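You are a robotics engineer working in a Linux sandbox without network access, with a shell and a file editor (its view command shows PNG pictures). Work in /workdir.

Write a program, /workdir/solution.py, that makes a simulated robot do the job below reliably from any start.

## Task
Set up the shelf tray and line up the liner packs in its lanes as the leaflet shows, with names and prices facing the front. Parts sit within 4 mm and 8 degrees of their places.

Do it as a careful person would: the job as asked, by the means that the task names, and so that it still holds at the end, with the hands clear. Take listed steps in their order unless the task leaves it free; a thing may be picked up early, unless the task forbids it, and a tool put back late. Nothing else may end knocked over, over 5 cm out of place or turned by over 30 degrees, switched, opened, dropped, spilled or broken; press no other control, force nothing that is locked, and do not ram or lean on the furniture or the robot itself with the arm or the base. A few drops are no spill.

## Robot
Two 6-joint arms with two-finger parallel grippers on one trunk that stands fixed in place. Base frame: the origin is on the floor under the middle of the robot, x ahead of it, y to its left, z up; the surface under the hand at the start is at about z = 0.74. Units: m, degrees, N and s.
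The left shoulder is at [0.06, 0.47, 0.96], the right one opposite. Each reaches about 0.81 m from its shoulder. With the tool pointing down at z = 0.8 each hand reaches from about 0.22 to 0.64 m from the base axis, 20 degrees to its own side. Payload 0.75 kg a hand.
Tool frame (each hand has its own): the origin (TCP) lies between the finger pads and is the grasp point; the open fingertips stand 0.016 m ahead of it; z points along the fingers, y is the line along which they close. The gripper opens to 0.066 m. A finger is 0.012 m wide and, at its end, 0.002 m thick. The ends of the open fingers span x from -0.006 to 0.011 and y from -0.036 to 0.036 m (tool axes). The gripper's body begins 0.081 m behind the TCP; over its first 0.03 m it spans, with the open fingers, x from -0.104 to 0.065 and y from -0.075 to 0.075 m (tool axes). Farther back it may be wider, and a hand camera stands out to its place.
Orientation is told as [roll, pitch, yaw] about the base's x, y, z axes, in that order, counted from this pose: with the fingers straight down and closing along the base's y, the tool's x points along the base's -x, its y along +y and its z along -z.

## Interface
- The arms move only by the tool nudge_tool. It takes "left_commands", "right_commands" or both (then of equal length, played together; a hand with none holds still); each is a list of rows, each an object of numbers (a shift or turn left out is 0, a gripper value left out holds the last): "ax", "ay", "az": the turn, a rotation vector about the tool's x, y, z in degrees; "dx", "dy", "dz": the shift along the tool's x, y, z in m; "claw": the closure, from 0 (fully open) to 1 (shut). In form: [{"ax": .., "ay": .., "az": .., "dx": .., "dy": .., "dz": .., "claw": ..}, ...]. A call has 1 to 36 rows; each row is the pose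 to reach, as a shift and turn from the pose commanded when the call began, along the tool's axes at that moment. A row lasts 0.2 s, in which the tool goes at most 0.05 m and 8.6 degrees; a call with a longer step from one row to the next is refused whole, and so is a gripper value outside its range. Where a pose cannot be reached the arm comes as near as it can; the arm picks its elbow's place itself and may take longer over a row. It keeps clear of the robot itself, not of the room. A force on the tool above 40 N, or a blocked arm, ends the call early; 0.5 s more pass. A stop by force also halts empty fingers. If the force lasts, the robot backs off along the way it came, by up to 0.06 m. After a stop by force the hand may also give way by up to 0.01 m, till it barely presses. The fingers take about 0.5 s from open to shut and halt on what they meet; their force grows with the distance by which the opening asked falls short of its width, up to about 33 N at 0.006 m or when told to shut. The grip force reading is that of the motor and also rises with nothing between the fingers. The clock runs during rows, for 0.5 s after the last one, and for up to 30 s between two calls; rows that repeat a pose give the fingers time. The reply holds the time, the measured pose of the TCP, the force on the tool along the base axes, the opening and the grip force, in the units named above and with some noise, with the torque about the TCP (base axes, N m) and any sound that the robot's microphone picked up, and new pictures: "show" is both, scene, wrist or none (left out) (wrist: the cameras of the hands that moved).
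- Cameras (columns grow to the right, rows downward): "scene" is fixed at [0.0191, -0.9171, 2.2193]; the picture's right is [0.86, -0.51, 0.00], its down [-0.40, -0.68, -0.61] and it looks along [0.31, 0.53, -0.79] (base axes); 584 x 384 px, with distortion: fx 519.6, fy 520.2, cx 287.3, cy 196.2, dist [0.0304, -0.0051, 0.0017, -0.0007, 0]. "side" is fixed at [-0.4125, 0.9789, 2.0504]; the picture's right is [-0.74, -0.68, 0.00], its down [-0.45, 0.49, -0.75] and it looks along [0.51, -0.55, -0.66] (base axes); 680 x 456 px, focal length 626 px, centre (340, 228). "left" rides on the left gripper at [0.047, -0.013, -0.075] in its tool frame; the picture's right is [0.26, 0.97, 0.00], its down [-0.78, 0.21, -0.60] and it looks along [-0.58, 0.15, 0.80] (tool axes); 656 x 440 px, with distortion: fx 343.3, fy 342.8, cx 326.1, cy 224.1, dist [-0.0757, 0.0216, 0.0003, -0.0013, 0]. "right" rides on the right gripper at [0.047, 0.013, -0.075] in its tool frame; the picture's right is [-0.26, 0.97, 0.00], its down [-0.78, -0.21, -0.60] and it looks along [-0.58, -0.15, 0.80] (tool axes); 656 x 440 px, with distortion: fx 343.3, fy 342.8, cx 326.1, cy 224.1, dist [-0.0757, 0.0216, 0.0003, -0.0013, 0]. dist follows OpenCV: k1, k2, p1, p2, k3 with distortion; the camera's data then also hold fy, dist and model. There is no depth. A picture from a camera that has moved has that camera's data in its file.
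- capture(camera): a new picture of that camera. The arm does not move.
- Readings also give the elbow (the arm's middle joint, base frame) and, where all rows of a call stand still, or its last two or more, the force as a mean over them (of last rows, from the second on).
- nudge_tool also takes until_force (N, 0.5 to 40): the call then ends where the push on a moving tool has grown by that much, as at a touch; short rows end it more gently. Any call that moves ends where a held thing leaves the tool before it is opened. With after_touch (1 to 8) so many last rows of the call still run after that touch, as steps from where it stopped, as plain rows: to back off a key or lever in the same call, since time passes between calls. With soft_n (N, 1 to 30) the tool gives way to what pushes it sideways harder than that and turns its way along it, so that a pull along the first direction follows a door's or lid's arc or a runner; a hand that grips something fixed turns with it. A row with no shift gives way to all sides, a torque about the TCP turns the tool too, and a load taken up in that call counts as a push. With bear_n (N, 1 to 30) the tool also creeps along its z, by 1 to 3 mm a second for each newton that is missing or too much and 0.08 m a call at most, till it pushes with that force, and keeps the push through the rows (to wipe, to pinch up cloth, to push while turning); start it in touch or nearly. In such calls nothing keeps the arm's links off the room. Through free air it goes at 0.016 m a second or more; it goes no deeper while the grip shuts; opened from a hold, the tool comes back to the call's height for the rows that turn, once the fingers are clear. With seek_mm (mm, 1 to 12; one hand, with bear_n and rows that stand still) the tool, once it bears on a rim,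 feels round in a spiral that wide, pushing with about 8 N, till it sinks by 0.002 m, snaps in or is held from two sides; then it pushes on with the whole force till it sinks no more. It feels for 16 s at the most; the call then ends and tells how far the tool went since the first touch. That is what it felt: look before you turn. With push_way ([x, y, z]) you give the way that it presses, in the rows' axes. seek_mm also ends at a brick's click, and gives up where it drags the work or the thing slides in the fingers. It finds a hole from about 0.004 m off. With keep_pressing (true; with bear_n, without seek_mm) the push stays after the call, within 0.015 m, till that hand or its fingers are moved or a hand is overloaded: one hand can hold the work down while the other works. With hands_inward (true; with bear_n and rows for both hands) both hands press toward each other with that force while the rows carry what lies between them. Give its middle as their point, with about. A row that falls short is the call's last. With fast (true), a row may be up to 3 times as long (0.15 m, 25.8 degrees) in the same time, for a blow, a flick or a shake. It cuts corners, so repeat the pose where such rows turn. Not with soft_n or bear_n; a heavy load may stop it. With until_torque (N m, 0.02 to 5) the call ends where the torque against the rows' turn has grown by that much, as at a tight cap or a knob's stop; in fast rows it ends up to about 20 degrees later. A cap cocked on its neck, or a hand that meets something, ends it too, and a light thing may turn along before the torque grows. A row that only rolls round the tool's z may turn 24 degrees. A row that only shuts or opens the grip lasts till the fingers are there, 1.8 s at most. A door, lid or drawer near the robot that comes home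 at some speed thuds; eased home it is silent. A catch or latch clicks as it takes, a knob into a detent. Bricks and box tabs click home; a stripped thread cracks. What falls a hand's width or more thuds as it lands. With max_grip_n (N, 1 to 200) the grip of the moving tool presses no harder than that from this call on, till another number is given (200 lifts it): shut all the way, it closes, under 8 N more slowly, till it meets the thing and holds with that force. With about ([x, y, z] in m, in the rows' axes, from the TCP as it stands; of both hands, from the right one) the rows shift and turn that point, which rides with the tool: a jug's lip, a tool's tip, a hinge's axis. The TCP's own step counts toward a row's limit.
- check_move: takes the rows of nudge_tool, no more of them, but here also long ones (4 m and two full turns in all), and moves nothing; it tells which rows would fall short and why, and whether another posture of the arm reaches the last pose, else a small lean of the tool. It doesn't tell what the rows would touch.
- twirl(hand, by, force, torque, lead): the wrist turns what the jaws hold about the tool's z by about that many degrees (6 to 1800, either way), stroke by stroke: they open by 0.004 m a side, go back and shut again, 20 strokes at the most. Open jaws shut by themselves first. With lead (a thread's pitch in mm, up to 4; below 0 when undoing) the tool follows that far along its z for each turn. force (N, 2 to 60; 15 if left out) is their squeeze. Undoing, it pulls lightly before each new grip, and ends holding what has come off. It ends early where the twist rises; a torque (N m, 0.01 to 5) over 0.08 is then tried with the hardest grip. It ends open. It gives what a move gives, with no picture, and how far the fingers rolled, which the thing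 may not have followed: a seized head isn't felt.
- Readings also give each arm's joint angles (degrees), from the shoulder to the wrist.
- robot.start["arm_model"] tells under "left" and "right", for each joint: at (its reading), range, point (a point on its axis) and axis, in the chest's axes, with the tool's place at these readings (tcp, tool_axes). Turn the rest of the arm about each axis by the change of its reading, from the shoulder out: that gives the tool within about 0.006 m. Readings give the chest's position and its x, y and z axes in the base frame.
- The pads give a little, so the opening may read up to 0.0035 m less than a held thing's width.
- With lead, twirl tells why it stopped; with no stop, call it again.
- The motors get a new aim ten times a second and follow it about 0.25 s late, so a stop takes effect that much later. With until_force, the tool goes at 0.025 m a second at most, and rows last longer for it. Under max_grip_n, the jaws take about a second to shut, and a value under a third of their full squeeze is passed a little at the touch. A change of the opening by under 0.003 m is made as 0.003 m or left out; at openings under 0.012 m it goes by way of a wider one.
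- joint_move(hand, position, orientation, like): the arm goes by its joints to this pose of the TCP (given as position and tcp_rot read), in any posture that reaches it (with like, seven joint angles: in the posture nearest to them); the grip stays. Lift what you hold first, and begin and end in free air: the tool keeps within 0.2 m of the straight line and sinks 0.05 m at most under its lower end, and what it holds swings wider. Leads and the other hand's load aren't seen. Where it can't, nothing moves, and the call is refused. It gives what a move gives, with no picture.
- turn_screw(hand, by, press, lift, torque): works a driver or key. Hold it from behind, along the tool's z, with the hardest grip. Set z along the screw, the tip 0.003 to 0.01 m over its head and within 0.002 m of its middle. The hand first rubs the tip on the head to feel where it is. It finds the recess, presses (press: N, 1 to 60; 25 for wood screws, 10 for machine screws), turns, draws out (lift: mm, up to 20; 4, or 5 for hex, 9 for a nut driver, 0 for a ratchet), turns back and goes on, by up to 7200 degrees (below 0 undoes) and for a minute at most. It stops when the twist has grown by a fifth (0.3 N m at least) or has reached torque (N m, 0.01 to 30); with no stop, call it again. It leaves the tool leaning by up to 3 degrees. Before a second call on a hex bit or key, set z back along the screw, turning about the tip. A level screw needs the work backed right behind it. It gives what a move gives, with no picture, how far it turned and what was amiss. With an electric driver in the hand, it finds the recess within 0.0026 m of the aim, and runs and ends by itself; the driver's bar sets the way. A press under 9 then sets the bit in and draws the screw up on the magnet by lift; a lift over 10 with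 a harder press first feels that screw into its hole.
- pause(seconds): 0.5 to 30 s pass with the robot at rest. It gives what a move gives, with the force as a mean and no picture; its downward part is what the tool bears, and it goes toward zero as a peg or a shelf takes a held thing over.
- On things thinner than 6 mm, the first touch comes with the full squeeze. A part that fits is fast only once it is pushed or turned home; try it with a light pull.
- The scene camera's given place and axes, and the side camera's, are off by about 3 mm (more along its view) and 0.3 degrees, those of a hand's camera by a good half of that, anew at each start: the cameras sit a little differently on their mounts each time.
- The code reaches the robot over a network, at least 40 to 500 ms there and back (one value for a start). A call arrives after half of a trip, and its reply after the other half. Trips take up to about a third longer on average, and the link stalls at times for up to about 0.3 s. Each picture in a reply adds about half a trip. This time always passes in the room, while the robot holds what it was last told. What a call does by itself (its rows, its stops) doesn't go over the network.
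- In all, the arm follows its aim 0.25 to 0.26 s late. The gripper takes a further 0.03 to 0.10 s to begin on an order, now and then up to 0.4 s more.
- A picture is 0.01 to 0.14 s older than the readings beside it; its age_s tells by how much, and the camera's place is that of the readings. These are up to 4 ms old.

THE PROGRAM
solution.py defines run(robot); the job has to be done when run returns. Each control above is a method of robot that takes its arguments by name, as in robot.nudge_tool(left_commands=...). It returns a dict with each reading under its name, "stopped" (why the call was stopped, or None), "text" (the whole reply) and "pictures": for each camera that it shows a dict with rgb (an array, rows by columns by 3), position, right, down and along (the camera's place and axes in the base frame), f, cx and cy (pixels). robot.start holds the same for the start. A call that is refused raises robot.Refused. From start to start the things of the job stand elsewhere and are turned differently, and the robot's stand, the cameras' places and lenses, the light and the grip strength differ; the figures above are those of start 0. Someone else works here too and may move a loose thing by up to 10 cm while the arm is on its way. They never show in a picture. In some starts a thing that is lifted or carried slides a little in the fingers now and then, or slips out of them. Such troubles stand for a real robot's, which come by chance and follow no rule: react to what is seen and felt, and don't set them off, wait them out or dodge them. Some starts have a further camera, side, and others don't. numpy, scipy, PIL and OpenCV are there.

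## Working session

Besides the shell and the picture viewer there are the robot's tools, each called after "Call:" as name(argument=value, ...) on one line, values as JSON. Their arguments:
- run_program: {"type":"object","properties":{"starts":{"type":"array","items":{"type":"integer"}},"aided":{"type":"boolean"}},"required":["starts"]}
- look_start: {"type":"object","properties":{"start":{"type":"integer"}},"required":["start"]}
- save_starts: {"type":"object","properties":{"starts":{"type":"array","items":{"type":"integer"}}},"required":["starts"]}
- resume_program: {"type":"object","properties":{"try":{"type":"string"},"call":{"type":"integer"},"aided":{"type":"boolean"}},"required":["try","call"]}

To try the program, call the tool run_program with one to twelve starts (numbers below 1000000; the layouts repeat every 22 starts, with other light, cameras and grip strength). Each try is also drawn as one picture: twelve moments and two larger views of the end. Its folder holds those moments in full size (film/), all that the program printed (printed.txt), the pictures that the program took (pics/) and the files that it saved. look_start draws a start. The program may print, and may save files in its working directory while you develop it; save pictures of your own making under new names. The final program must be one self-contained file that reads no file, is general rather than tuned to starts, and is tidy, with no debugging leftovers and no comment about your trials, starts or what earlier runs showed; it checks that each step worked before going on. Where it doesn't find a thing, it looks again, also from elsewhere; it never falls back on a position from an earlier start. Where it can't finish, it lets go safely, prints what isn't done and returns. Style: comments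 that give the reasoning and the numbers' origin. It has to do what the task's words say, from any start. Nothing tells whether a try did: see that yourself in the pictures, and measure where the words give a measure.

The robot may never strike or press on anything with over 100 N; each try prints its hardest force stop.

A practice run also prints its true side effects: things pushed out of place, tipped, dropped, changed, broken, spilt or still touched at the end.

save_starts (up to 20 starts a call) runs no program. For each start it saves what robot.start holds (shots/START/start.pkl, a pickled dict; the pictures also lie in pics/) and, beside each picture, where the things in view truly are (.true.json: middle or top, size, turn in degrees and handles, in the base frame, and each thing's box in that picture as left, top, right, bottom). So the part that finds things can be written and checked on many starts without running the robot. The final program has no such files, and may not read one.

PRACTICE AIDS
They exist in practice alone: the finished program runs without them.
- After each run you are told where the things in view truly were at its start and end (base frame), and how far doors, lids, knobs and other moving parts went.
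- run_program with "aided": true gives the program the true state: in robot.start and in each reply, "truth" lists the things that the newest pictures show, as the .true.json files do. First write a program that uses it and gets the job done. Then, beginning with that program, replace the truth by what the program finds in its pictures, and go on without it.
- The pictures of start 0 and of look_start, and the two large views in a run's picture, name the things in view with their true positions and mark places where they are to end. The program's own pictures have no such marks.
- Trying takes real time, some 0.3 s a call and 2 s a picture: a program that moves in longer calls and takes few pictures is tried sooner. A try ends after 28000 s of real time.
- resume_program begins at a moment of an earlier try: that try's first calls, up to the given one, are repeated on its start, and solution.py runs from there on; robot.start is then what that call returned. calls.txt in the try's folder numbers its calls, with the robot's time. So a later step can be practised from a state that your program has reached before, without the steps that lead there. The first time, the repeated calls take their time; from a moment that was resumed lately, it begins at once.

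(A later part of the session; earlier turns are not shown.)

```bash
cd /workdir && sed -n 420,870p src/g_job.py
```

```text
        cost = np.array([self.effort(arm, start @ G) + self.effort(arm, goal @ G) for arm in self.arms])
        return [(self.arms[i], G[k]) for i, k in zip(*np.unravel_index(np.argsort(cost, None), cost.shape)) if cost[i, k] < np.inf]

    def free(self, part, poses, room, keep_off=()):
        """Those of the poses in which a pack would have that much room to other packs, or a plate to plates."""
        others = [p for p in self.parts if p is not part and p.is_pack == part.is_pack] + list(keep_off)
        return [T for T in poses if clearance([Frame(T, None, part.shape)], others) > room]

    def spots(self, pack, rests=(0,), keep_off=()):
        """Free places for a pack on the left of the mat, where no stands are."""
        grid = itertools.product(range(-120, 61, 45), range(165, 391, 45), range(0, 360, 90), rests)
        poses = [pack.resting(self.mat.world() @ flat(x * MM, y * MM, 0, yaw), rest) for x, y, yaw, rest in grid]
        return self.free(pack, poses, 14 * MM, keep_off)

    def route(self, part, place, movable):
        """Plans a part's way to its place, with the stops where it may be set down to be taken anew."""
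        if part.rest():     # a fallen pack is first stood up on the mat, if need be by way of an end
            return self.plan(part, self.spots(part), self.spots(part, {4, 5, part.rest()}), movable)
        if part.is_pack:
            lanes = [self.tray.T @ flat(-70 * MM, y * MM, FLOOR * MM, -90) for y in (LANE / 2, -LANE / 2)]
            stops = self.free(part, lanes, 5 * MM) + self.spots(part)
        else:
            slots = [T for p in self.places if p is not place and KINDS[p.kind][0] == KINDS[part.kind][0] for T in p.poses()]
            stops = self.free(part, slots, 1 * MM)
        return self.plan(part, place.poses(place.entry), stops, movable)

    def plan(self, part, goals, stops, movable):
        """The first leg of the cheapest way to a goal, over at most two stops: (cost, arm, grip, destination).

        Movable packs may be in the hand's way at the start, at the cost of setting them aside.
        """
        G, cost = grips(part)
        poses = [part.world()] + goals + stops
        effort = np.array([[self.effort(arm, T @ G) + cost / 2 for arm in self.arms] for T in poses])
        checked = set()
        while True:
            # The cost of going on from each pose with no further leg, with one and with two.
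            onward = [np.r_[np.inf, np.zeros(len(goals)), np.full(len(stops), np.inf)]]
            for _ in range(2):
                by_grip = (effort + onward[-1][:, None, None]).min(0)
                onward.append(np.minimum(onward[-1], np.r_[np.inf, (effort[1:] + by_grip).min((1, 2)) + STOP]))
            legs, a = [], 0
            while not 0 < a <= len(goals):
                total = effort[a] + effort + onward.pop()[:, None, None]
                b, i, k = np.unravel_index(total.argmin(), total.shape)
                if total[b, i, k] == np.inf:
                    return np.inf, None, None, None
                legs.append((total[b, i, k], a, b, i, k))
                a = b
            # Room for the hand takes long to check, so that is only done along the best way, till one holds.
            new = {(p, k) for _, a, b, _, k in legs for p in (a, b)} - checked
            if not new:
                total, _, b, i, k = legs[0]
                return total, self.arms[i], G[k], poses[b]
            checked |= new
            for p, k in new:
                hand = self.hand_at(self.arms[0], part, poses[p], G[k])
                found = self.blockers(hand, part, poses[p])
                effort[p, :, k] += sum(ASIDE if p == 0 and thing in movable else np.inf for thing in found)
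                packs = [thing for thing in self.parts if thing.is_pack and thing is not part and thing not in found]
                effort[p, :, k] += 0.5 * (2.5 - clearance(hand[:2], packs, 2.5 * MM) / MM)      # a brush shifts a pack

    def next_leg(self, place):
        """The next move toward filling a place: (part, arm, grip, destination). A pack in the way goes first."""
        loose = [p for p in self.parts if p not in [other.part for other in self.places]]
        choice = [place.part] if place.part else [p for p in loose if p.kind == place.kind]
        if not choice:
            self.searched = False
            raise Stuck(f"no {place.kind} is to be seen")
        movable = [p for p in loose if p.is_pack]
        while True:
            part, (cost, arm, G, goal) = min(((p, self.route(p, place, movable)) for p in choice), key=lambda o: o[1][0])
            if cost == np.inf:
                for doubted in loose:       # it, or a pack that seems in the way, may have been seen wrongly
                    if doubted.is_pack or doubted in choice:
                        self.forget(doubted)
                raise Stuck(f"the {place.kind} is out of reach")
            hand = self.hand_at(arm, part, part.world(), G)
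            found = self.blockers(hand, part, part.world())
            if not found:
                place.part = part
                return part, arm, G, goal
            for pack in found:
                cost, arm, G, goal = self.plan(pack, self.spots(pack, {pack.rest()}, hand), [], [])
                if cost < np.inf:
                    return pack, arm, G, goal
            movable = [p for p in movable if p not in found]

    # ------------------------------------------------------------ moving the tray

    def drag_tray(self, goal, handles, squeeze):
        """Slides the tray to a pose with the hand at one of these tool poses (tray frame), watched by the other."""
        start = self.tray.T
        arm, handle = next(((arm, G) for arm, G in self.easiest(handles, start, goal)
                            if clearance(arm.hand(start @ G, 0.03)[2:], self.things(), 4 * MM) >= 4 * MM), (None, None))
        if arm is None:
            raise Stuck("the tray is out of reach")
        G = handle
        self.park(arm.other)
        arm.open(24 * MM if squeeze else OPEN)
        self.travel(arm, arm.joints(shift(z=LIFT) @ start @ G))
        swept = arm.limbs(arm.joints(start @ G)) + arm.limbs(arm.joints(goal @ G))
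        self.check_tray(arm.other, swept)
        beside = self.tray.T @ shift(0 if squeeze else -8 * MM) @ G
        arm.settle(shift(z=0.02) @ beside, TIP[None], 1 * MM)
        if arm.settle(beside, TIP[None], 1.5 * MM, pace=8 * MM):
            if squeeze:
                arm.shut(FIRM)
            # The pushing hand can't take back an overshoot, so it covers ever less of what is left, with a look between.
            for short in (0, 0) if squeeze else (0.06, 0.025, 0.01, 0.004, 0.0015) + (0.0005,) * 8:
                if np.linalg.norm(difference(self.tray.T, goal)[:2]) > short + (4 * MM if squeeze else 0.5 * MM):
                    if not self.drag(arm, goal @ shift(-short), G):
                        break
                    self.check_tray(arm.other, swept, again=True)
                    G = inv(self.tray.T) @ arm.tool.T
                    G[2, 3] = handle[2, 3]
            # Take the strain out of the arm before letting go.
            arm.drag = np.zeros(6)
            arm.send([arm.q - play(arm.side, arm.q)[0]] * 2)
        if squeeze:
            arm.open(24 * MM)
        else:
            arm.line(shift(-5 * MM) @ arm.tool.T)
        arm.line(shift(z=LIFT) @ arm.tool.T)
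        self.check_tray(arm.other, swept, again=True)

    def drag(self, arm, goal, G):
        """Leads the tray with the tool at G in it. Its friction holds the soft joints back, which is made up for."""
        start, way = self.tray.T, difference(self.tray.T, goal)
        legs = int(np.linalg.norm(way[:3]) / 0.025) + 1
        for share in np.arange(1, legs + 1) / legs:
            aim = start @ step(way * share) @ G
            if not arm.line(aim, pace=8 * MM, learn=False):
                break
            aim[2, 3] += np.clip(arm.tool.T[2, 3] - aim[2, 3], -3 * MM, 3 * MM)      # else the fingers bear on the mat
            arm.drag += np.clip(0.7 * (arm.q - arm.joints(aim)), -1.5, 1.5)
        T = arm.tool.T @ inv(G)
        self.tray.T = flat(*T[:2, 3], MAT_TOP, yaw_of(T))
        return not arm.stop

    def check_tray(self, arm, keep_off=(), again=False):
        """Measures the tray from up to three viewpoints; again, first from where the camera is."""
        eyes = []
        for k in range(-again, 3):
            view = arm.view() if k < 0 else self.look(arm, self.tray_points(), 0.27, lambda s: 3 * (1 + s[:, 2]),
                                                      avoid=eyes, keep_off=keep_off)
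            if self.see_tray(view, arm):
                return
            eyes.append(view.eye())
        raise Stuck("the tray isn't to be seen")

    def pull_tray(self):
        """No hand reaches the back slot where the tray stands, so it is drawn nearer by the middle divider's rails."""
        goal = self.home @ shift(-PULL)
        handles = np.array([grip((-0.1, 0, 9 * MM), tilt, 0, flip) for tilt in (-16, -22, -28) for flip in (0, 180)])
        for _ in range(3):
            if np.abs(difference(goal, self.tray.T) / (0.008, 0.012, 1, 1, 1, 5 * DEG)).max() < 1:
                return
            self.drag_tray(goal, handles, squeeze=True)
        raise Stuck("the tray doesn't come nearer")

    def push_tray(self):
        """Both open fingertips against the front rails push the tray back to where it stood, without turning it."""
        handles = np.array([grip((-0.149, 0, 8 * MM), tilt, 0, flip) for tilt in (-4, -8, -12, -16) for flip in (0, 180)])
        for near in (4, 4, 4, 10, 25):      # mm; the parts' places go with the tray, so near is good enough
            if difference(self.home, self.tray.T)[0] > -near * MM:
                return
            self.drag_tray(self.home, handles, squeeze=False)
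        raise Stuck("the tray doesn't go back")

    # ------------------------------------------------------------ moving a part

    def grasp(self, arm, part, G):
        """Closes the fingers on a part. Returns whether it is between them; if not, the hand is up again."""
        self.park(arm.other)
        if arm.claw:
            arm.open(OPEN)
        # Someone may have moved it meanwhile. From over the grip, the camera sees a pack well but a plate edge on.
        upright_pack = part.is_pack and not part.rest()
        if upright_pack:
            self.travel(arm, arm.joints(shift(z=LIFT) @ part.world() @ G))
        if not (upright_pack and self.measure(arm.view(), arm, part) or self.check(arm, part)):
            return False
        T, span = part.world() @ G, part.span(G)
        self.travel(arm, arm.joints(shift(z=LIFT) @ T))
        gaps = np.linspace(OPEN, span + 3 * MM, 4) if part.is_pack else (24 * MM, 14 * MM, 8 * MM)
        gap = next((gap for gap in gaps if not self.blockers(arm.hand(T, gap), part, part.world(), 1.5 * MM)), gaps[-1])
        arm.open(gap)
        top = apply(part.world(), part.shape.corners)[:, 2].max()
        there = arm.settle(shift(z=top + 10 * MM - apply(T, TIP)[2]) @ T, TIP[None], np.clip((gap - span) / 4, 1 * MM, 2 * MM))
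        if there and upright_pack and T[2, 0] > -0.35:       # unless the camera's view is grazing
            there = self.measure(arm.view(), arm, part) and np.linalg.norm(difference(T, part.world() @ G)[:3]) < 5 * MM
        there = there and arm.settle(T, TIP[None], 1.5 * MM, pace=8 * MM)
        held = inv(arm.tool.T) @ part.world()
        if there:
            arm.shut(GENTLE if part.is_pack else FIRM)
        if not (there and arm.grips(span)):
            arm.open(gap)
            arm.rise()
            if part.rest() or there and part.is_pack:       # it is gone, or lies otherwise than it seemed
                self.forget(part)
            return False
        # The fingers turn the part's faces square to them and centre it, but tip a pack by only a fifth of their lean.
        face = np.abs(G[:3, 1]).argmax()
        normal = unit(G[face, :3] * (0.8, 1, 0.8))
        held = shift(*TIP) @ pose(turn(np.cross(held[:3, face], normal), 1 / DEG)) @ shift(*-TIP) @ held
        held[1, 3] += (TIP - apply(held, part.height / 2 * Z)) @ normal / normal[1]
        arm.origin = part.world()
        part.T, part.parent, part.shape, arm.held = held, arm.tool, SHAPES[part.kind, False], part
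        return True

    def put(self, arm, part, goal):
        """Sets the held part down at a pose in the tray or on the mat, and lets go."""
        base, watcher = self.base_under(goal), arm.other
        goal = Frame(inv(base.world()) @ goal, base)

        def tool(height, aside=0):
            return shift(z=height) @ goal.world() @ shift(y=aside) @ inv(part.T)

        def watched(views):
            """The other hand's camera measures the tray, and a held plate against it."""
            return any(self.see_tray(view, watcher) and self.measure(view, watcher, part) for view in views)

        low, aside = arm.limbs(arm.joints(tool(0)))[:7], 0
        for attempt in range(6):
            if not (attempt and arm.command_known):     # after a stop by force, the approach begins anew
                self.travel(arm, arm.joints(tool(LIFT)))
            if arm.held is None or self.dropped(arm):
                return
            if part.is_pack:
                view = arm.view()
                if base is self.tray and not self.see_tray(view, arm) and attempt:
                    self.check_tray(watcher, low)
                self.measure(view, arm, part)
                arm.settle(tool(0.07), part.ends(), 1.5 * MM)
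            elif attempt % 3 == 0:
                arm.line(tool(0.035))
                watched(self.views_of(watcher, part, low))
            if arm.command_known:
                arm.settle(tool(0.017, aside), part.ends(), 0.7 * MM, pace=8 * MM)
            if arm.command_known:
                arm.line(tool(-PRESS.get(part.kind, 4 * MM), aside), pace=4 * MM, learn=False)
            if self.dropped(arm):
                return
            if not part.is_pack:
                watched([watcher.view()])
            # On a rail a plate would stand 12 mm high, and beside one 6 mm to the side.
            miss = arm.miss(tool(0), part.ends())
            across = miss @ goal.world()[:3, 1] * (not part.is_pack)
            # A pack that stops a little high time and again has slid down in the fingers.
            high = 16 * MM if part.is_pack and attempt > 1 else 7 * MM
            if np.abs(miss[:, 2]).max() < high and np.abs(across).max() < 3 * MM:
                return self.release(arm, part, goal.world())
            # It came down on that side of its slot to which it then slid.
            aside = np.clip(aside - np.clip(across.mean() / 3, -0.7 * MM, 0.7 * MM), -1.4 * MM, 1.4 * MM)
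            arm.line(tool(LIFT if part.is_pack else 0.022))
        raise Stuck(f"the {part.kind} doesn't go down")

    def release(self, arm, part, T):
        """Lets go of a part that should now stand at T, and looks where it does."""
        arm.open(arm.gap + RELEASE.get(part.kind, 4 * MM))
        arm.held = None
        part.put(T, self.tray if self.base_under(T) is self.tray else None)
        arm.line(shift(z=0.024) @ arm.tool.T, pace=5 * MM, learn=False)
        arm.line(shift(z=LIFT - 0.024) @ arm.tool.T)
        arm.rise()
        if part.is_pack:
            self.check(arm, part)
        else:
            self.check(arm.other, part, [arm.other.view()], next((p for p in self.places if p.part is part), None))

    def push(self, place, arm, G):
        """Pushes a pack back into its place with both fingertips, which also square it."""
        part, back = place.part, shift(*-7 * MM * place.world()[:3, 1])
        touch = part.world() @ G
        self.park(arm.other)
        # A push can't be taken back. The first one stops well short and tells exactly where the fingers meet the pack.
        for short in (3 * MM, 0, 0):
            if place.offset(part)[1] > -short - SNUG:
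                continue
            aim = place.world() @ shift(place.offset(part)[0], CREEP - short)
            arm.open(SPREAD)
            self.travel(arm, arm.joints(shift(z=LIFT) @ back @ touch))
            arm.line(shift(z=0.04) @ back @ touch)
            if arm.settle(back @ touch, TIP[None], 1.5 * MM, pace=8 * MM):
                arm.line(touch, pace=4 * MM)
                arm.line(aim @ inv(part.world()) @ touch, pace=3 * MM)
                touch = arm.tool.T
                part.put(aim, self.tray)
                arm.line(back @ touch)
            arm.line(shift(z=LIFT) @ arm.tool.T)
            if not self.check(arm, part):
                return

    def slide(self, part, goal, arm, G):
        """Shifts a pack in the tray by some millimetres, held by its top only: a deeper finger has no room."""
        way, goal = inv(part.world()) @ goal, Frame(inv(self.tray.T) @ goal, self.tray)
        if self.grasp(arm, part, G):
            # The way to go was measured against the tray; where it starts, the hand's own camera tells best.
            aim = goal.world().copy()
            if np.linalg.norm(difference(aim, arm.origin @ way)[:2]) < 5 * MM:
                aim[:2, 3] = (arm.origin @ way)[:2, 3]
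            arm.settle(shift(z=1 * MM) @ aim @ inv(part.T), part.ends(), 0.7 * MM, pace=4 * MM)
            self.release(arm, part, part.world())

    def coax(self, part, goal, arm, G):
        """Drags a hemmed-in pack by pressing on its top with about 8 N. It follows the fingers only roughly."""
        self.park(arm.other)
        arm.open(SPREAD)
        self.travel(arm, arm.joints(shift(z=0.03) @ part.world() @ G))
        if arm.settle(shift(z=8 * MM) @ part.world() @ G, TIP[None], 1.5 * MM, pace=8 * MM):
            over = arm.tool.T
            # Pressing carries the soft arm outward, and the pack with it, by 2.5 mm.
            way = difference(over, goal @ shift(y=-2.5 * MM) @ inv(part.world()) @ over)
            # One path down, across and up, since a new one would start from the reading and so ease the pressure.
            moves = [(0, 5), (0, 12), (0, 16), (0, 16), (0.25, 16), (0.5, 16), (0.75, 16), (1, 16), (1, 16), (1, 13), (1, 10), (1, 0)]
            arm.follow(np.array([arm.joints(shift(z=-down * MM) @ over @ step(way * share)) for share, down in moves]), learn=False)
            part.put(part.world() @ step(difference(part.world(), goal) / 2), self.tray)
        arm.rise()
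        self.check(arm, part)

    def line_up(self, place):
        """Brings a pack the last millimetres: sideways in the fingers where they have room, then back by pushing."""
        def way_to(goal, tools, gap, room, approach=np.eye(4)):
            T = part.world()
            return next(((arm, G) for arm, G in self.easiest(tools, T, goal)
                         if not self.blockers(arm.hand(T @ approach @ G, gap), part, T, room)), None)

        for enough in (1.8, 2.2, 2.6, 3):       # mm aside; less is asked each time, as every touch is also a risk
            if place.filled(enough + 0.4) or not place.nearly_filled():
                return
            part = place.part
            aside, behind = place.offset(part)[:2]
            pusher = way_to(place.world(), pushers(part), SPREAD, 1.5 * MM, shift(y=-7 * MM))
            goal = place.world() @ place.entry if pusher else place.world()
            if pusher and abs(aside) < enough * MM and behind < -SNUG:
                self.push(place, *pusher)
            elif holder := way_to(goal, grips(part, shallow=True)[0], part.thickness + 3 * MM, -1.5 * MM):
                self.slide(part, goal, *holder)
            elif dragger := way_to(goal, draggers(part), SPREAD, 0, shift(z=-3 * MM)):
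                self.coax(part, goal, *dragger)
            for arm in self.arms:       # another try had better be in another pose
                arm.whim += 0.2

    def carry(self, part, arm, G, goal):
        """Picks a part up and sets it down at a pose."""
        goal = inv(self.tray.T) @ goal
        if self.grasp(arm, part, G):
            arm.line(shift(z=0.02) @ arm.tool.T, pace=6 * MM, learn=False)      # slowly out of the stand
            if not self.dropped(arm):
                arm.line(shift(z=LIFT - 0.02) @ arm.tool.T)
            if not self.dropped(arm):
                self.put(arm, part, self.tray.T @ goal)
        else:
            for arm in self.arms:       # the next grip had better be another one
                arm.whim += 0.7

    def free_hands(self):
        """After a step that failed: sets down what is held, if need be right below, and lifts the hands."""
        for arm in self.arms:
            if arm.held and not self.dropped(arm):
                try:
                    self.put(arm, arm.held, arm.origin)
                except (Stuck, self.robot.Refused):
                    if arm.held:
                        arm.line(shift(z=MAT_TOP - arm.held.world()[2, 3]) @ arm.tool.T, pace=5 * MM, learn=False)
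                        arm.open(min(arm.gap + 10 * MM, OPEN))
                        self.forget(arm.held)
            arm.rise()

    def insist(self, action, *arguments):
        """Does a step; if it gets stuck, frees the hands and tries it twice more, in other poses."""
        for whim in (0, 1.5, 4):
            for arm in self.arms:
                arm.whim = whim
            try:
                return action(*arguments)
            except (Stuck, self.robot.Refused) as error:
                trouble = error
                self.free_hands()
        raise trouble

    def fill(self, place):
        """Brings a part to its place and sees that it sits there."""
        for _ in range(10):
            if place.filled():
                return
            if not self.searched:
                self.survey()
            if not place.nearly_filled():
                self.carry(*self.next_leg(place))
            if place.nearly_filled():
                self.line_up(place)
                if place.filled(6):     # a near miss doesn't hold up the rest; the next look over comes back to it
                    return
        if not place.filled():
            raise Stuck(f"the {place.kind} doesn't come to sit in its place")

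    def complete(self, places):
        """Fills places in their order, then looks them over, since a hand may have brushed what was in before."""
        for _ in range(4):
            for place in places:
                self.insist(self.fill, place)
            self.insist(self.inspect, places)
            if all(place.filled() for place in places):
                return

    def inspect(self, places):
        """Measures the parts anew, but for the back plate and the dividers, which the packs hide and hem in."""
        arm = self.arms[bool(self.tray.T[1, 3] < 0)]
        self.park(arm.other)
        self.check_tray(arm)
        for place in places:
            if place.part and place.kind not in ("back plate", "divider"):
                self.check(arm, place.part, place=place)

    def prepare(self):
        self.locate_tray()
        self.home = self.tray.T
        self.mat.put(self.tray.T @ shift(2 * MM))
        for arm in self.arms:
            self.insist(self.calibrate, arm)
        self.insist(self.survey)

    def assemble(self):
        self.prepare()
        self.insist(self.pull_tray)
        self.complete(self.places[:-3])
        self.insist(self.push_tray)     # by its front rails, while these are still empty
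        self.complete(self.places)


def run(robot):
    job = Job(robot)
    try:
        job.assemble()
    except (Stuck, robot.Refused) as trouble:
        print(f"Not finished: {trouble}.")
    try:
        job.free_hands()
        for arm in job.arms:
            job.park(arm)
    except (Stuck, robot.Refused) as trouble:
        print(f"The hands aren't back at rest: {trouble}.")
    open_places = [place.kind for place in job.places if not place.filled()]
    print(f"Not in place: {', '.join(open_places)}." if open_places else "All parts are in their places.")
```

```bash
cd /workdir && cat src/f_arm.py
```

```text
# ---------------------------------------------------------------- the arms

# The arms' build, as in robot.start["arm_model"]. Joint angles (degrees) are counted alike for both arms.
SHOULDER = np.array([0.06, 0.47, 0.96])
UPPER, FORE, HAND, BEND = 0.30594, 0.3, 0.1997, 11.31
FLANGE = np.array([[0.0, 0, 1], [0, 1, 0], [-1, 0, 0]])
# Inside the joints' ranges. An elbow straighter than 39 degrees turns the joints' friction into a force reading
# near the 40 N stop, and a wrist straighter than 18 is close to its singular pose.
LOW = np.array([-120, -70, 39, -110, 18, -165])
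HIGH = np.array([120, 66, 140, 110, 118, 165])
SLACK = np.array([8, 4, 8, 8, 7, 8])    # how far a move that was planned inside these limits may still pass them
LIFT = 85 * MM          # carries a part's underside over the tallest one, the 70 mm back plate
# Spread of what the readings don't know: joint zeros (degrees), the shoulder's place (m) and lean (degrees),
# sag of joints 2 to 5 (degrees per N m), lengths of upper arm and forearm, and the fingers' place (m).
UNKNOWN = np.r_[[2.5] * 6, [7 * MM] * 3, [0.3] * 2, [0.3] * 4, [1.5 * MM] * 5]
RANDOM = np.random.default_rng(0)


class Stuck(Exception):
    """A step that can't be done."""


def chain(side, q, stretch=(0, 0)):
    """The poses of upper arm, forearm and tool; the links run along their x."""
    upper = pose(turn(Z, q[0]) @ turn(Y, q[1] + BEND - 90), SHOULDER * (1, side, 1))
    fore = upper @ pose(turn(Y, q[2] - BEND), (UPPER + stretch[0]) * X)
    wrist = pose(turn(X, q[3]) @ turn(Y, q[4]) @ turn(X, q[5]) @ FLANGE, (FORE + stretch[1]) * X)
    return upper, fore, fore @ wrist @ shift(z=HAND)


def solve(side, T):
    """Joint angles for one tool pose or an array of them; out of reach, the elbow comes out straight."""
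    x, y, z = (T[..., :3, k] for k in range(3))
    w = T[..., :3, 3] - HAND * z - SHOULDER * (1, side, 1)
    swing, d = np.arctan2(w[..., 1], w[..., 0]), np.linalg.norm(w, axis=-1)
    bend = np.arccos(np.clip((d * d - UPPER ** 2 - FORE ** 2) / (2 * UPPER * FORE), -1, 1))
    lean = np.arccos(w[..., 2] / d) - np.arctan2(FORE * np.sin(bend), UPPER + FORE * np.cos(bend))
    ahead = np.stack([np.sin(lean + bend) * np.cos(swing), np.sin(lean + bend) * np.sin(swing), np.cos(lean + bend)], -1)
    across = np.stack([-np.sin(swing), np.cos(swing), 0 * swing], -1)
    q = [swing, lean - BEND * DEG, bend + BEND * DEG,
         np.arctan2((across * z).sum(-1), (np.cross(across, ahead) * z).sum(-1)),
         np.arccos(np.clip((ahead * z).sum(-1), -1, 1)), np.arctan2((ahead * y).sum(-1), -(ahead * x).sum(-1))]
    return np.stack(q, -1) / DEG


def levers(side, q):
    """How far out the elbow, the wrist and the tool's direction bear on joints 2 to 5 under gravity."""
    upper, fore, tool = chain(side, q)
    axes = np.array([upper[:3, 1], upper[:3, 1], fore[:3, 0], fore[:3, :3] @ turn(X, q[3])[:, 1]])
    return axes @ np.cross(Z, [UPPER * upper[:3, 0], FORE * fore[:3, 0], tool[:3, 2]]).T


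def true_pose(side, q, errors):
    zero, place, lean, sag, stretch, tip = np.split(errors, [6, 9, 11, 15, 17])
    # Torque (N m) from about 1 kg each of upper arm, forearm and hand.
    torque = (levers(side, q) * [(24, 14, 0.8), (0, 14, 0.8), (0, 0, 0.8), (0, 0, 0.8)]).sum(1)
    shoulder = shift(*SHOULDER * (1, side, 1))
    stand = shoulder @ pose(turn(np.r_[lean, 0], 1), place) @ inv(shoulder)
    return stand @ chain(side, q + zero + np.r_[0, sag * torque, 0], stretch)[2] @ shift(*tip)


def play(side, q):
    """Where each joint comes to rest from its command: the middle, and how far it trails that either way.

    Gravity sets the middle and friction the trail, which grows with the shoulder's load (fitted to slow sweeps).
    """
    arms = levers(side, q)
    load = arms[0] @ (1, 0.75, 0.07) - 0.4
    return (np.array([0, 1.33 + 3.2 * load, 0.45, 0.5 * arms[2, 2], -0.08 + 0.6 * arms[3, 2], 0]),
            np.array([0.16, 1.15 + 1.9 * load, 0.43, 0.17, 0.28, 0.18]))


class Arm:
    """An arm that is steered by where its tool truly is."""

    def __init__(self, robot, name):
        self.robot, self.name, self.side = robot, name, 1 if name == "left" else -1
        self.errors, self.doubt = np.zeros(len(UNKNOWN)), np.diag(UNKNOWN ** 2)
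        self.tool, self.mount = Frame(np.eye(4)), camera_mount(self.side)
        self.bias = np.zeros((2, 6))        # what play() misses of the middle and of the trail
        self.drag = np.zeros(6)             # how far a load holds the joints back
        self.other, self.claw, self.stop = None, 0.0, None
        self.whim = 0       # chance in the choice of poses, so that a step that failed is tried another way
        self.held, self.origin = None, None     # the part in the fingers, and where it stood
        self.read(robot.start)
        self.command, self.command_known = self.q, False
        self.lens = self.view(robot.start["pictures"][name])
        # The place given with a picture is that of the readings, but for a fixed shift in the base frame.
        self.camera_shift = camera_pose(robot.start["pictures"][name])[:3, 3] - (chain(self.side, self.q)[2] @ self.mount)[:3, 3]

    def read(self, reply):
        for arm in filter(None, (self, self.other)):
            R = Rotation.from_euler("xyz", reply[arm.name + "_tcp_rot"], degrees=True).as_matrix() @ DOWN
            arm.gap = reply[arm.name + "_finger_gap"]
            arm.read_pose(pose(R, reply[arm.name + "_position"]))

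    def read_pose(self, T):
        self.q = solve(self.side, T)
        self.tool.T = self.pose_at(self.q)

    def pose_at(self, q):
        return true_pose(self.side, q, self.errors)

    def joints(self, T):
        """The joint readings at which the tool truly has this pose."""
        aim = shift(*-self.errors[6:9]) @ T
        for _ in range(4):
            q = solve(self.side, aim) - self.errors[:6]
            aim = T @ inv(self.pose_at(q)) @ aim
        return q

    def strain(self, T):
        """A cost for each of an array of tool poses: low with room to spare, infinite beyond the limits."""
        q = solve(self.side, shift(*-self.errors[6:9]) @ T) - self.errors[:6]
        room = np.minimum(q - LOW, HIGH - q)
        cost = 2 * (np.maximum(1 - room / (10, 6, 14, 20, 15, 25), 0) ** 2).sum(-1)
        # The wrist keeps off the trunk, and the hand's body off the robot's stand (check_move: x 0.175, z 0.86).
        wrist = T[..., :3, 3] - HAND * T[..., :3, 2]
        x, _, z = np.moveaxis(T[..., :3, :3] @ box((-115, 65), (-75, 75), (-125, -81)).T + T[..., :3, 3:], -2, 0)
        clear = (np.hypot(wrist[..., 0], wrist[..., 1]) > 0.22) & ((x > 0.185) | (z > 0.885)).all(-1)
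        return np.where((room.min(-1) > 0) & clear, cost + self.whim * RANDOM.random(cost.shape), np.inf)

    def hand(self, T=None, gap=None):
        """The hand as things, now or at another pose: both fingertips, both knuckles, the body."""
        tool, gap = Frame(self.tool.T if T is None else T), self.gap if gap is None else gap
        fingers = [Frame(shift(y=s * gap / 2), tool, FINGERS[s][k]) for k in (0, 1) for s in (-1, 1)]
        return fingers + [Frame(np.eye(4), tool, BODY)]

    def limbs(self, q=None):
        """The whole arm as things, with what it holds."""
        q = self.q if q is None else q
        T = self.pose_at(q)
        things = self.hand(T) + [Frame(link, None, LINK) for link in chain(self.side, q)[:2]]
        return things + ([Frame(T @ self.held.T, None, self.held.shape)] if self.held else [])

    # ------------------------------------------------------------ seeing

    def picture(self):
        """A new picture. Its camera data update the pose, since the wrist creeps a little after a move."""
        picture = self.robot.capture(camera=self.name)["pictures"][self.name]
        self.read_pose(shift(*-self.camera_shift) @ camera_pose(picture) @ inv(camera_mount(self.side)))
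        return picture

    def view(self, picture=None):
        view = View(picture or self.picture(), Frame(self.mount, Frame(self.tool.T)))
        view.hide(self.hand()[:4])
        return view

    def fit_mount(self, pictures):
        """Finds the camera's place on the hand from the open fingers, which stay sharp in the pictures' mean."""
        mean = dict(pictures[0], rgb=np.mean([p["rgb"] for p in pictures], 0))
        view, hand = View(mean, Frame(camera_mount(self.side))), self.hand(np.eye(4), OPEN)
        view.hide([Frame(finger.T, None, Shape([(finger.shape.corners[:8], "robot")])) for finger in hand[2:4]])
        backdrop = Frame(np.eye(4), None, Shape([(box((-3e3, 3e3), (-3e3, 3e3), (500, 510)), "mat")], 9.0))
        good = Fit(view, hand[:2], hand[:2] + [backdrop], view.frame, spread(1.4, 0.12), least=0.5).good
        self.mount = view.frame.T
        return good

    def learn(self, picture, q, tray, scene):
        """Improves the estimate of the arm's errors from a picture of the tray (a Kalman filter's step)."""
        self.tool.T = T = self.pose_at(q)
        view = self.view(picture)
        G = np.array([difference(T, true_pose(self.side, q, self.errors + 1e-3 * e)) / (1e-3 * e.sum())
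                      for e in np.diag(UNKNOWN)]).T
        prior = G @ self.doubt @ G.T + spread(0.2, 0.04)
        fit = Fit(view, [tray], scene, view.frame.parent, prior, least=0.7)
        good = fit.good and fit.count > 120
        if good:
            gain = self.doubt @ G.T @ np.linalg.inv(prior)
            change = gain @ fit.moved
            self.errors = self.errors + change
            # A twentieth of the change stays in doubt, as the step is only linear.
            self.doubt = self.doubt - gain @ (prior - fit.covariance) @ gain.T + np.diag((change / 20) ** 2)
        self.tool.T = self.pose_at(self.q)
        return good

    # ------------------------------------------------------------ moving

    def jump(self, q):
        """Moves by joint_move, after which the commanded pose is known exactly. For free air only."""
        T = chain(self.side, q)[2]
        angles = Rotation.from_matrix(T[:3, :3] @ DOWN).as_euler("xyz", degrees=True)
        like = np.insert(q * (-self.side, 1, 1, -self.side, 1, -self.side), 2, 0)
        reply = self.robot.joint_move(hand=self.name, position=T[:3, 3].tolist(), orientation=angles.tolist(),
                                      like=like.tolist())
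        self.read(reply)
        self.command, self.command_known = (self.q, False) if reply["stopped"] else (q, True)

    def send(self, commands, **options):
        """Plays joint commands as rows of nudge_tool. Returns whether all of them ran."""
        rows, at = [], self.command
        for command in commands:
            x = difference(chain(self.side, at)[2], chain(self.side, command)[2])
            n = int(max(np.linalg.norm(x[:3]) / 0.04, np.linalg.norm(x[3:]) / (7.5 * DEG))) + 1     # a row's limits
            rows += list(np.linspace(at, command, n + 1)[1:])
            at = command
        for first in range(0, len(rows), 36):
            start, part = chain(self.side, self.command)[2], rows[first:first + 36]
            steps = [difference(start, chain(self.side, q)[2]) / (1, 1, 1, DEG, DEG, DEG) for q in part]
            plain = [dict(zip(("dx", "dy", "dz", "ax", "ay", "az"), x.tolist()), claw=self.claw) for x in steps]
            reply = self.robot.nudge_tool(**{self.name + "_commands": plain}, **options)
            self.read(reply)
            self.command, self.stop = part[-1], reply["stopped"]
            if self.stop:       # the next rows count from where the tool has come to rest
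                self.command, self.command_known = self.q, False
                return False
            if any("out of reach" in key for key in reply):
                self.command, self.command_known = self.q - play(self.side, self.q)[0], False
                raise Stuck(f"the {self.name} arm falls short")
        return True

    def follow(self, path, learn=True):
        """Leads the joints through these readings, each commanded beyond its aim by the play of its direction."""
        moves = np.abs(path - self.q).max(0) > (0.05, 0.08, 0.1, 0.15, 0.15, 0.15)      # else not worth a move
        q, commands = self.q, []
        for aim in np.where(moves, path, self.q):
            way = np.sign(aim - q)
            middle, trail = play(self.side, aim)
            middle = middle + self.drag + self.bias[0]
            lag = middle - way * (trail + self.bias[1])
            commands += [aim - lag] if commands else [q - lag, aim - lag]       # takes up the play before moving
            q = aim
        # The last row puts each command in the middle of its play, where the joint neither creeps nor is jogged.
        if not self.send(commands + commands[-1:] * 2 + [q - middle]):
            return False
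        if learn:       # slowly, since most of a single miss is chance
            self.bias += 0.07 * np.clip(self.q - q, -0.4, 0.4) * [np.abs(way), -way]
        return True

    def line(self, T, pace=15 * MM, learn=True):
        """Moves the tool straight to a pose, by pace a row."""
        start, x = self.tool.T, difference(self.tool.T, T)
        n = int(max(np.linalg.norm(x[:3]) / pace, np.linalg.norm(x[3:]) / (5 * DEG))) + 1
        path = np.array([self.joints(start @ step(x * (k + 1) / n)) for k in range(n)])
        if (np.minimum(path - LOW, HIGH - path) < np.minimum(np.minimum(self.q - LOW, HIGH - self.q) - 1, -SLACK)).any():
            raise Stuck(f"the {self.name} arm doesn't reach")
        return self.follow(path, learn)

    def miss(self, T, points):
        """How far points that ride with the tool (tool axes) are from where they would be with the tool at T."""
        return apply(self.tool.T, points) - apply(T, points)

    def settle(self, T, points, within, pace=15 * MM):
        """Moves to a pose in free air and corrects until the points are within that distance, seen from above."""
        for _ in range(5):
            self.line(T, pace)
            miss = self.miss(T, points)
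            blocked = self.stop or miss[:, 2].max() > 9 * MM       # free moves end up to 6 mm high
            if blocked or (np.linalg.norm(miss[:, :2], axis=1).max() < within and np.abs(miss[:, 2]).max() < 2 * within):
                break
        return not self.stop and np.linalg.norm(miss, axis=1).max() < 4 * within

    def rise(self):
        """Lifts the fingertips, and what they hold, straight up until they are over all parts."""
        for _ in range(4):      # friction in the joints can stop a move
            lowest = min(apply(thing.world(), thing.shape.corners)[:, 2].min()
                         for thing in filter(None, self.hand()[:2] + [self.held]))
            if lowest > MAT_TOP + LIFT - 10 * MM:
                return
            self.line(shift(z=MAT_TOP + LIFT - lowest) @ self.tool.T)
        raise Stuck(f"the {self.name} hand doesn't come up")

    def grips(self, span):
        """Whether the opening fits a part of that size: a 3 mm plate reads 1.9 mm, and empty fingers 0."""
        return max(span - 9 * MM, 0.8 * MM) < self.gap < span + 5.5 * MM

    def open(self, gap):
        self.claw = float(np.clip(1 - gap / OPEN, 0, 1))
        self.send([self.command] * 2)

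    def shut(self, force):
        self.claw = 1.0
        self.send([self.command] * 4, max_grip_n=force)
```

```bash
cd /workdir && ls runs/037_start43 && grep -n "out of reach" -B30 -A25 runs/037_start43/say.txt | cut -c1-220 | head -100
```

```text
cal.pkl
calls.txt
film
film.png
log.pkl
meas.pkl
pics
printed.txt
say.txt
solution.py
states
63-[327]   released plain pack[444,90,753,-90] true-est [7.8 3.7 1. ] yaw -89.0 tilt 0
64-[327] push left [ -0.5 -11.6  -0.   -0.1  -0.1   0.2] tip [  0.  -30.   29.5] tilt 0 lean -0 cam 0.2
65-[338] DONE plain pack [-0.5  0.1 -0.1 -0.  -0.1  0.3] TRUE [-0.8 -0.8  1. ] yaw -89.0 tilt 0 t 820.3
66-[338] grasp L plain pack[652,421,748,-86] tip [ 0.   0.  32.4] tilt 0 lean 15 cam 0.0
67-[349]  put at [-33.4  44.2   5.5] tip [ 0.7 -0.  32.1] tilt 0 lean 12 cam -0.0
68-[363]   released plain pack[384,91,754,-89] true-est [7.8 4.2 0.9] yaw -89.0 tilt 0
69-[363] push left [ -1.  -12.4   0.1  -0.   -0.1   0.4] tip [  0.  -30.   29.5] tilt 0 lean -0 cam 0.2
70-[374] DONE plain pack [-0.6 -0.7 -0.2 -0.1 -0.1  0.6] TRUE [ 0.2 -1.6  1. ] yaw -89.0 tilt 0 t 894.2
71-[374] grasp L plain pack[652,210,748,-85] tip [ 0.   0.  32.4] tilt 18 lean -14 cam 0.3
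72-[381]    measure l False plain pack[651,210,748,-86]  true-est [-29.  -84.8   0.5] yaw -82.0 tilt 0
73-[383]   picked False gap 66.0
74-[383] grasp L plain pack[651,210,748,-86] tip [ 0.   0.  32.4] tilt 18 lean -14 cam 0.3
75-[385]    measure l False plain pack[651,210,748,-86]  true-est [-29.  -84.8   0.5] yaw -82.0 tilt 0
76-[387]    measure l False plain pack[651,210,748,-86]  true-est [-29.  -84.8   0.5] yaw -82.0 tilt 0
77-[389]    measure l False plain pack[651,210,748,-86]  true-est [-29.  -84.8   0.5] yaw -82.0 tilt 0
78-[391]    measure l False plain pack[651,210,748,-86]  true-est [-29.  -84.8   0.5] yaw -82.0 tilt 0
79-[391] FORGET plain pack[651,210,748,-86] 
80-[391]   picked False gap 66.0
81-[395] survey -> 15 missing []
82-[395] grasp L rose pack[651,316,748,-97] tip [ 0.   0.  32.4] tilt 12 lean -15 cam 0.2
83-[405]  put at [  7.7 255.   -0.6] tip [ 0.6 -0.  33.5] tilt 12 lean -12 cam 0.2
84-[420]   released rose pack[425,301,748,180] true-est [6.9 4.7 0.4] yaw 180.0 tilt 0
85-[420] grasp L rose pack[545,211,748,-92] tip [ 0.  0. 39.] tilt 6 lean -0 cam 0.1
86-[430]  put at [ 53.3 344.7  -0.8] tip [ 0.1 -0.  39. ] tilt 6 lean -0 cam 0.1
87-[446]   released rose pack[472,390,748,90] true-est [6.3 4.8 0.3] yaw 90.0 tilt 0
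88-[446] FORGET rose pack[425,301,748,180] 
89-[446] FORGET rose pack[440,211,748,-97] 
90-[446] FORGET rose pack[546,422,748,-92] 
91-[446] FORGET rose pack[472,390,748,90] 
92-[446] FORGET plain pack[615,119,748,-84] 
93:[446] FREE HANDS after Stuck('the plain pack is out of reach')
94-[483] survey -> 15 missing []
95-[483] grasp L plain pack[615,119,748,-84] tip [ 0.  0. 39.] tilt 48 lean 0 cam -0.7
96-[486]    measure l False plain pack[615,119,748,-84]  true-est [6.9 6.1 0.5] yaw -82.0 tilt 0
97-[495]  put at [142.  164.   -0.4] tip [ 0.1 -0.  38.6] tilt 48 lean 0 cam -0.7
98-[497]    measure l False plain pack[561,210,832,-90] held true-est [ 7.2  4.8 -0.7] yaw -91.0 tilt 0
99-[507]   released plain pack[560,210,748,-91] true-est [6.9 4.1 0.5] yaw -91.0 tilt 0
100-[507] grasp L plain pack[560,210,748,-91] tip [ 0.  0. 39.] tilt 12 lean -0 cam 0.2
101-[518]  put at [-86.6  44.2   5.5] tip [ 0.1  0.  38.8] tilt 12 lean 0 cam 0.2
102-[520]     fit tray BAD 0.00 n=0 moved [0. 0. 0. 0. 0. 0.] sd [1.  1.  0.4 0.1 0.1 0.3]
103-[520]     fit tray BAD 0.00 n=0 moved [0. 0. 0. 0. 0. 0.] sd [5.  5.  0.4 0.1 0.1 1.5]
104-[520]     fit tray BAD 0.00 n=0 moved [0. 0. 0. 0. 0. 0.] sd [40.  40.   0.4  0.1  0.1  5. ]
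105-[534]   released plain pack[331,91,754,-89] true-est [8.  3.3 0.2] yaw -89.0 tilt 0
106-[534] push left [-1.2 -6.4  0.8 -0.1 -0.2  0.2] tip [  0.  -30.   29.5] tilt 0 lean 0 cam -0.4
107-[545] DONE plain pack [-1.4  0.1  1.  -0.2 -0.2 -0.1] TRUE [-0.8 -0.4  1. ] yaw -89.0 tilt 0 t 1295.2
108-[545] grasp L rose pack[546,421,749,-92] tip [ 0.  0. 39.] tilt 36 lean 0 cam -0.6
109-[548]    measure l False rose pack[546,421,748,-92]  true-est [6.9 3.7 0.5] yaw -92.0 tilt 0
110-[557]  put at [ 85.  -44.2   5.5] tip [ 0.9 -0.  40.8] tilt 36 lean 0 cam -0.6
111-[559]     fit tray BAD 0.00 n=0 moved [0. 0. 0. 0. 0. 0.] sd [1.  1.  0.4 0.1 0.1 0.3]
112-[559]     fit tray BAD 0.00 n=0 moved [0. 0. 0. 0. 0. 0.] sd [5.  5.  0.4 0.1 0.1 1.5]
113-[559]     fit tray BAD 0.00 n=0 moved [0. 0. 0. 0. 0. 0.] sd [40.  40.   0.4  0.1  0.1  5. ]
114-[559]    measure l False rose pack[505,1,839,-90] held true-est [8.9 4.7 0.3] yaw -89.0 tilt 0
115-[574]   released rose pack[505,2,753,-89] true-est [7.5 3.9 1.1] yaw -89.0 tilt 0
116-[574] push left [ -0.1 -10.    0.1  -0.   -0.2   0.4] tip [  0.  -30.   29.5] tilt 0 lean 0 cam -0.6
117-[586] DONE rose pack [ 0.1  0.   0.3  0.  -0.2  0.4] TRUE [-0.2 -1.   1. ] yaw -89.0 tilt 0 t 1391.8
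118-[586] grasp L rose pack[423,301,748,180] tip [ 0.  0. 39.] tilt 18 lean -0 cam 0.3
```

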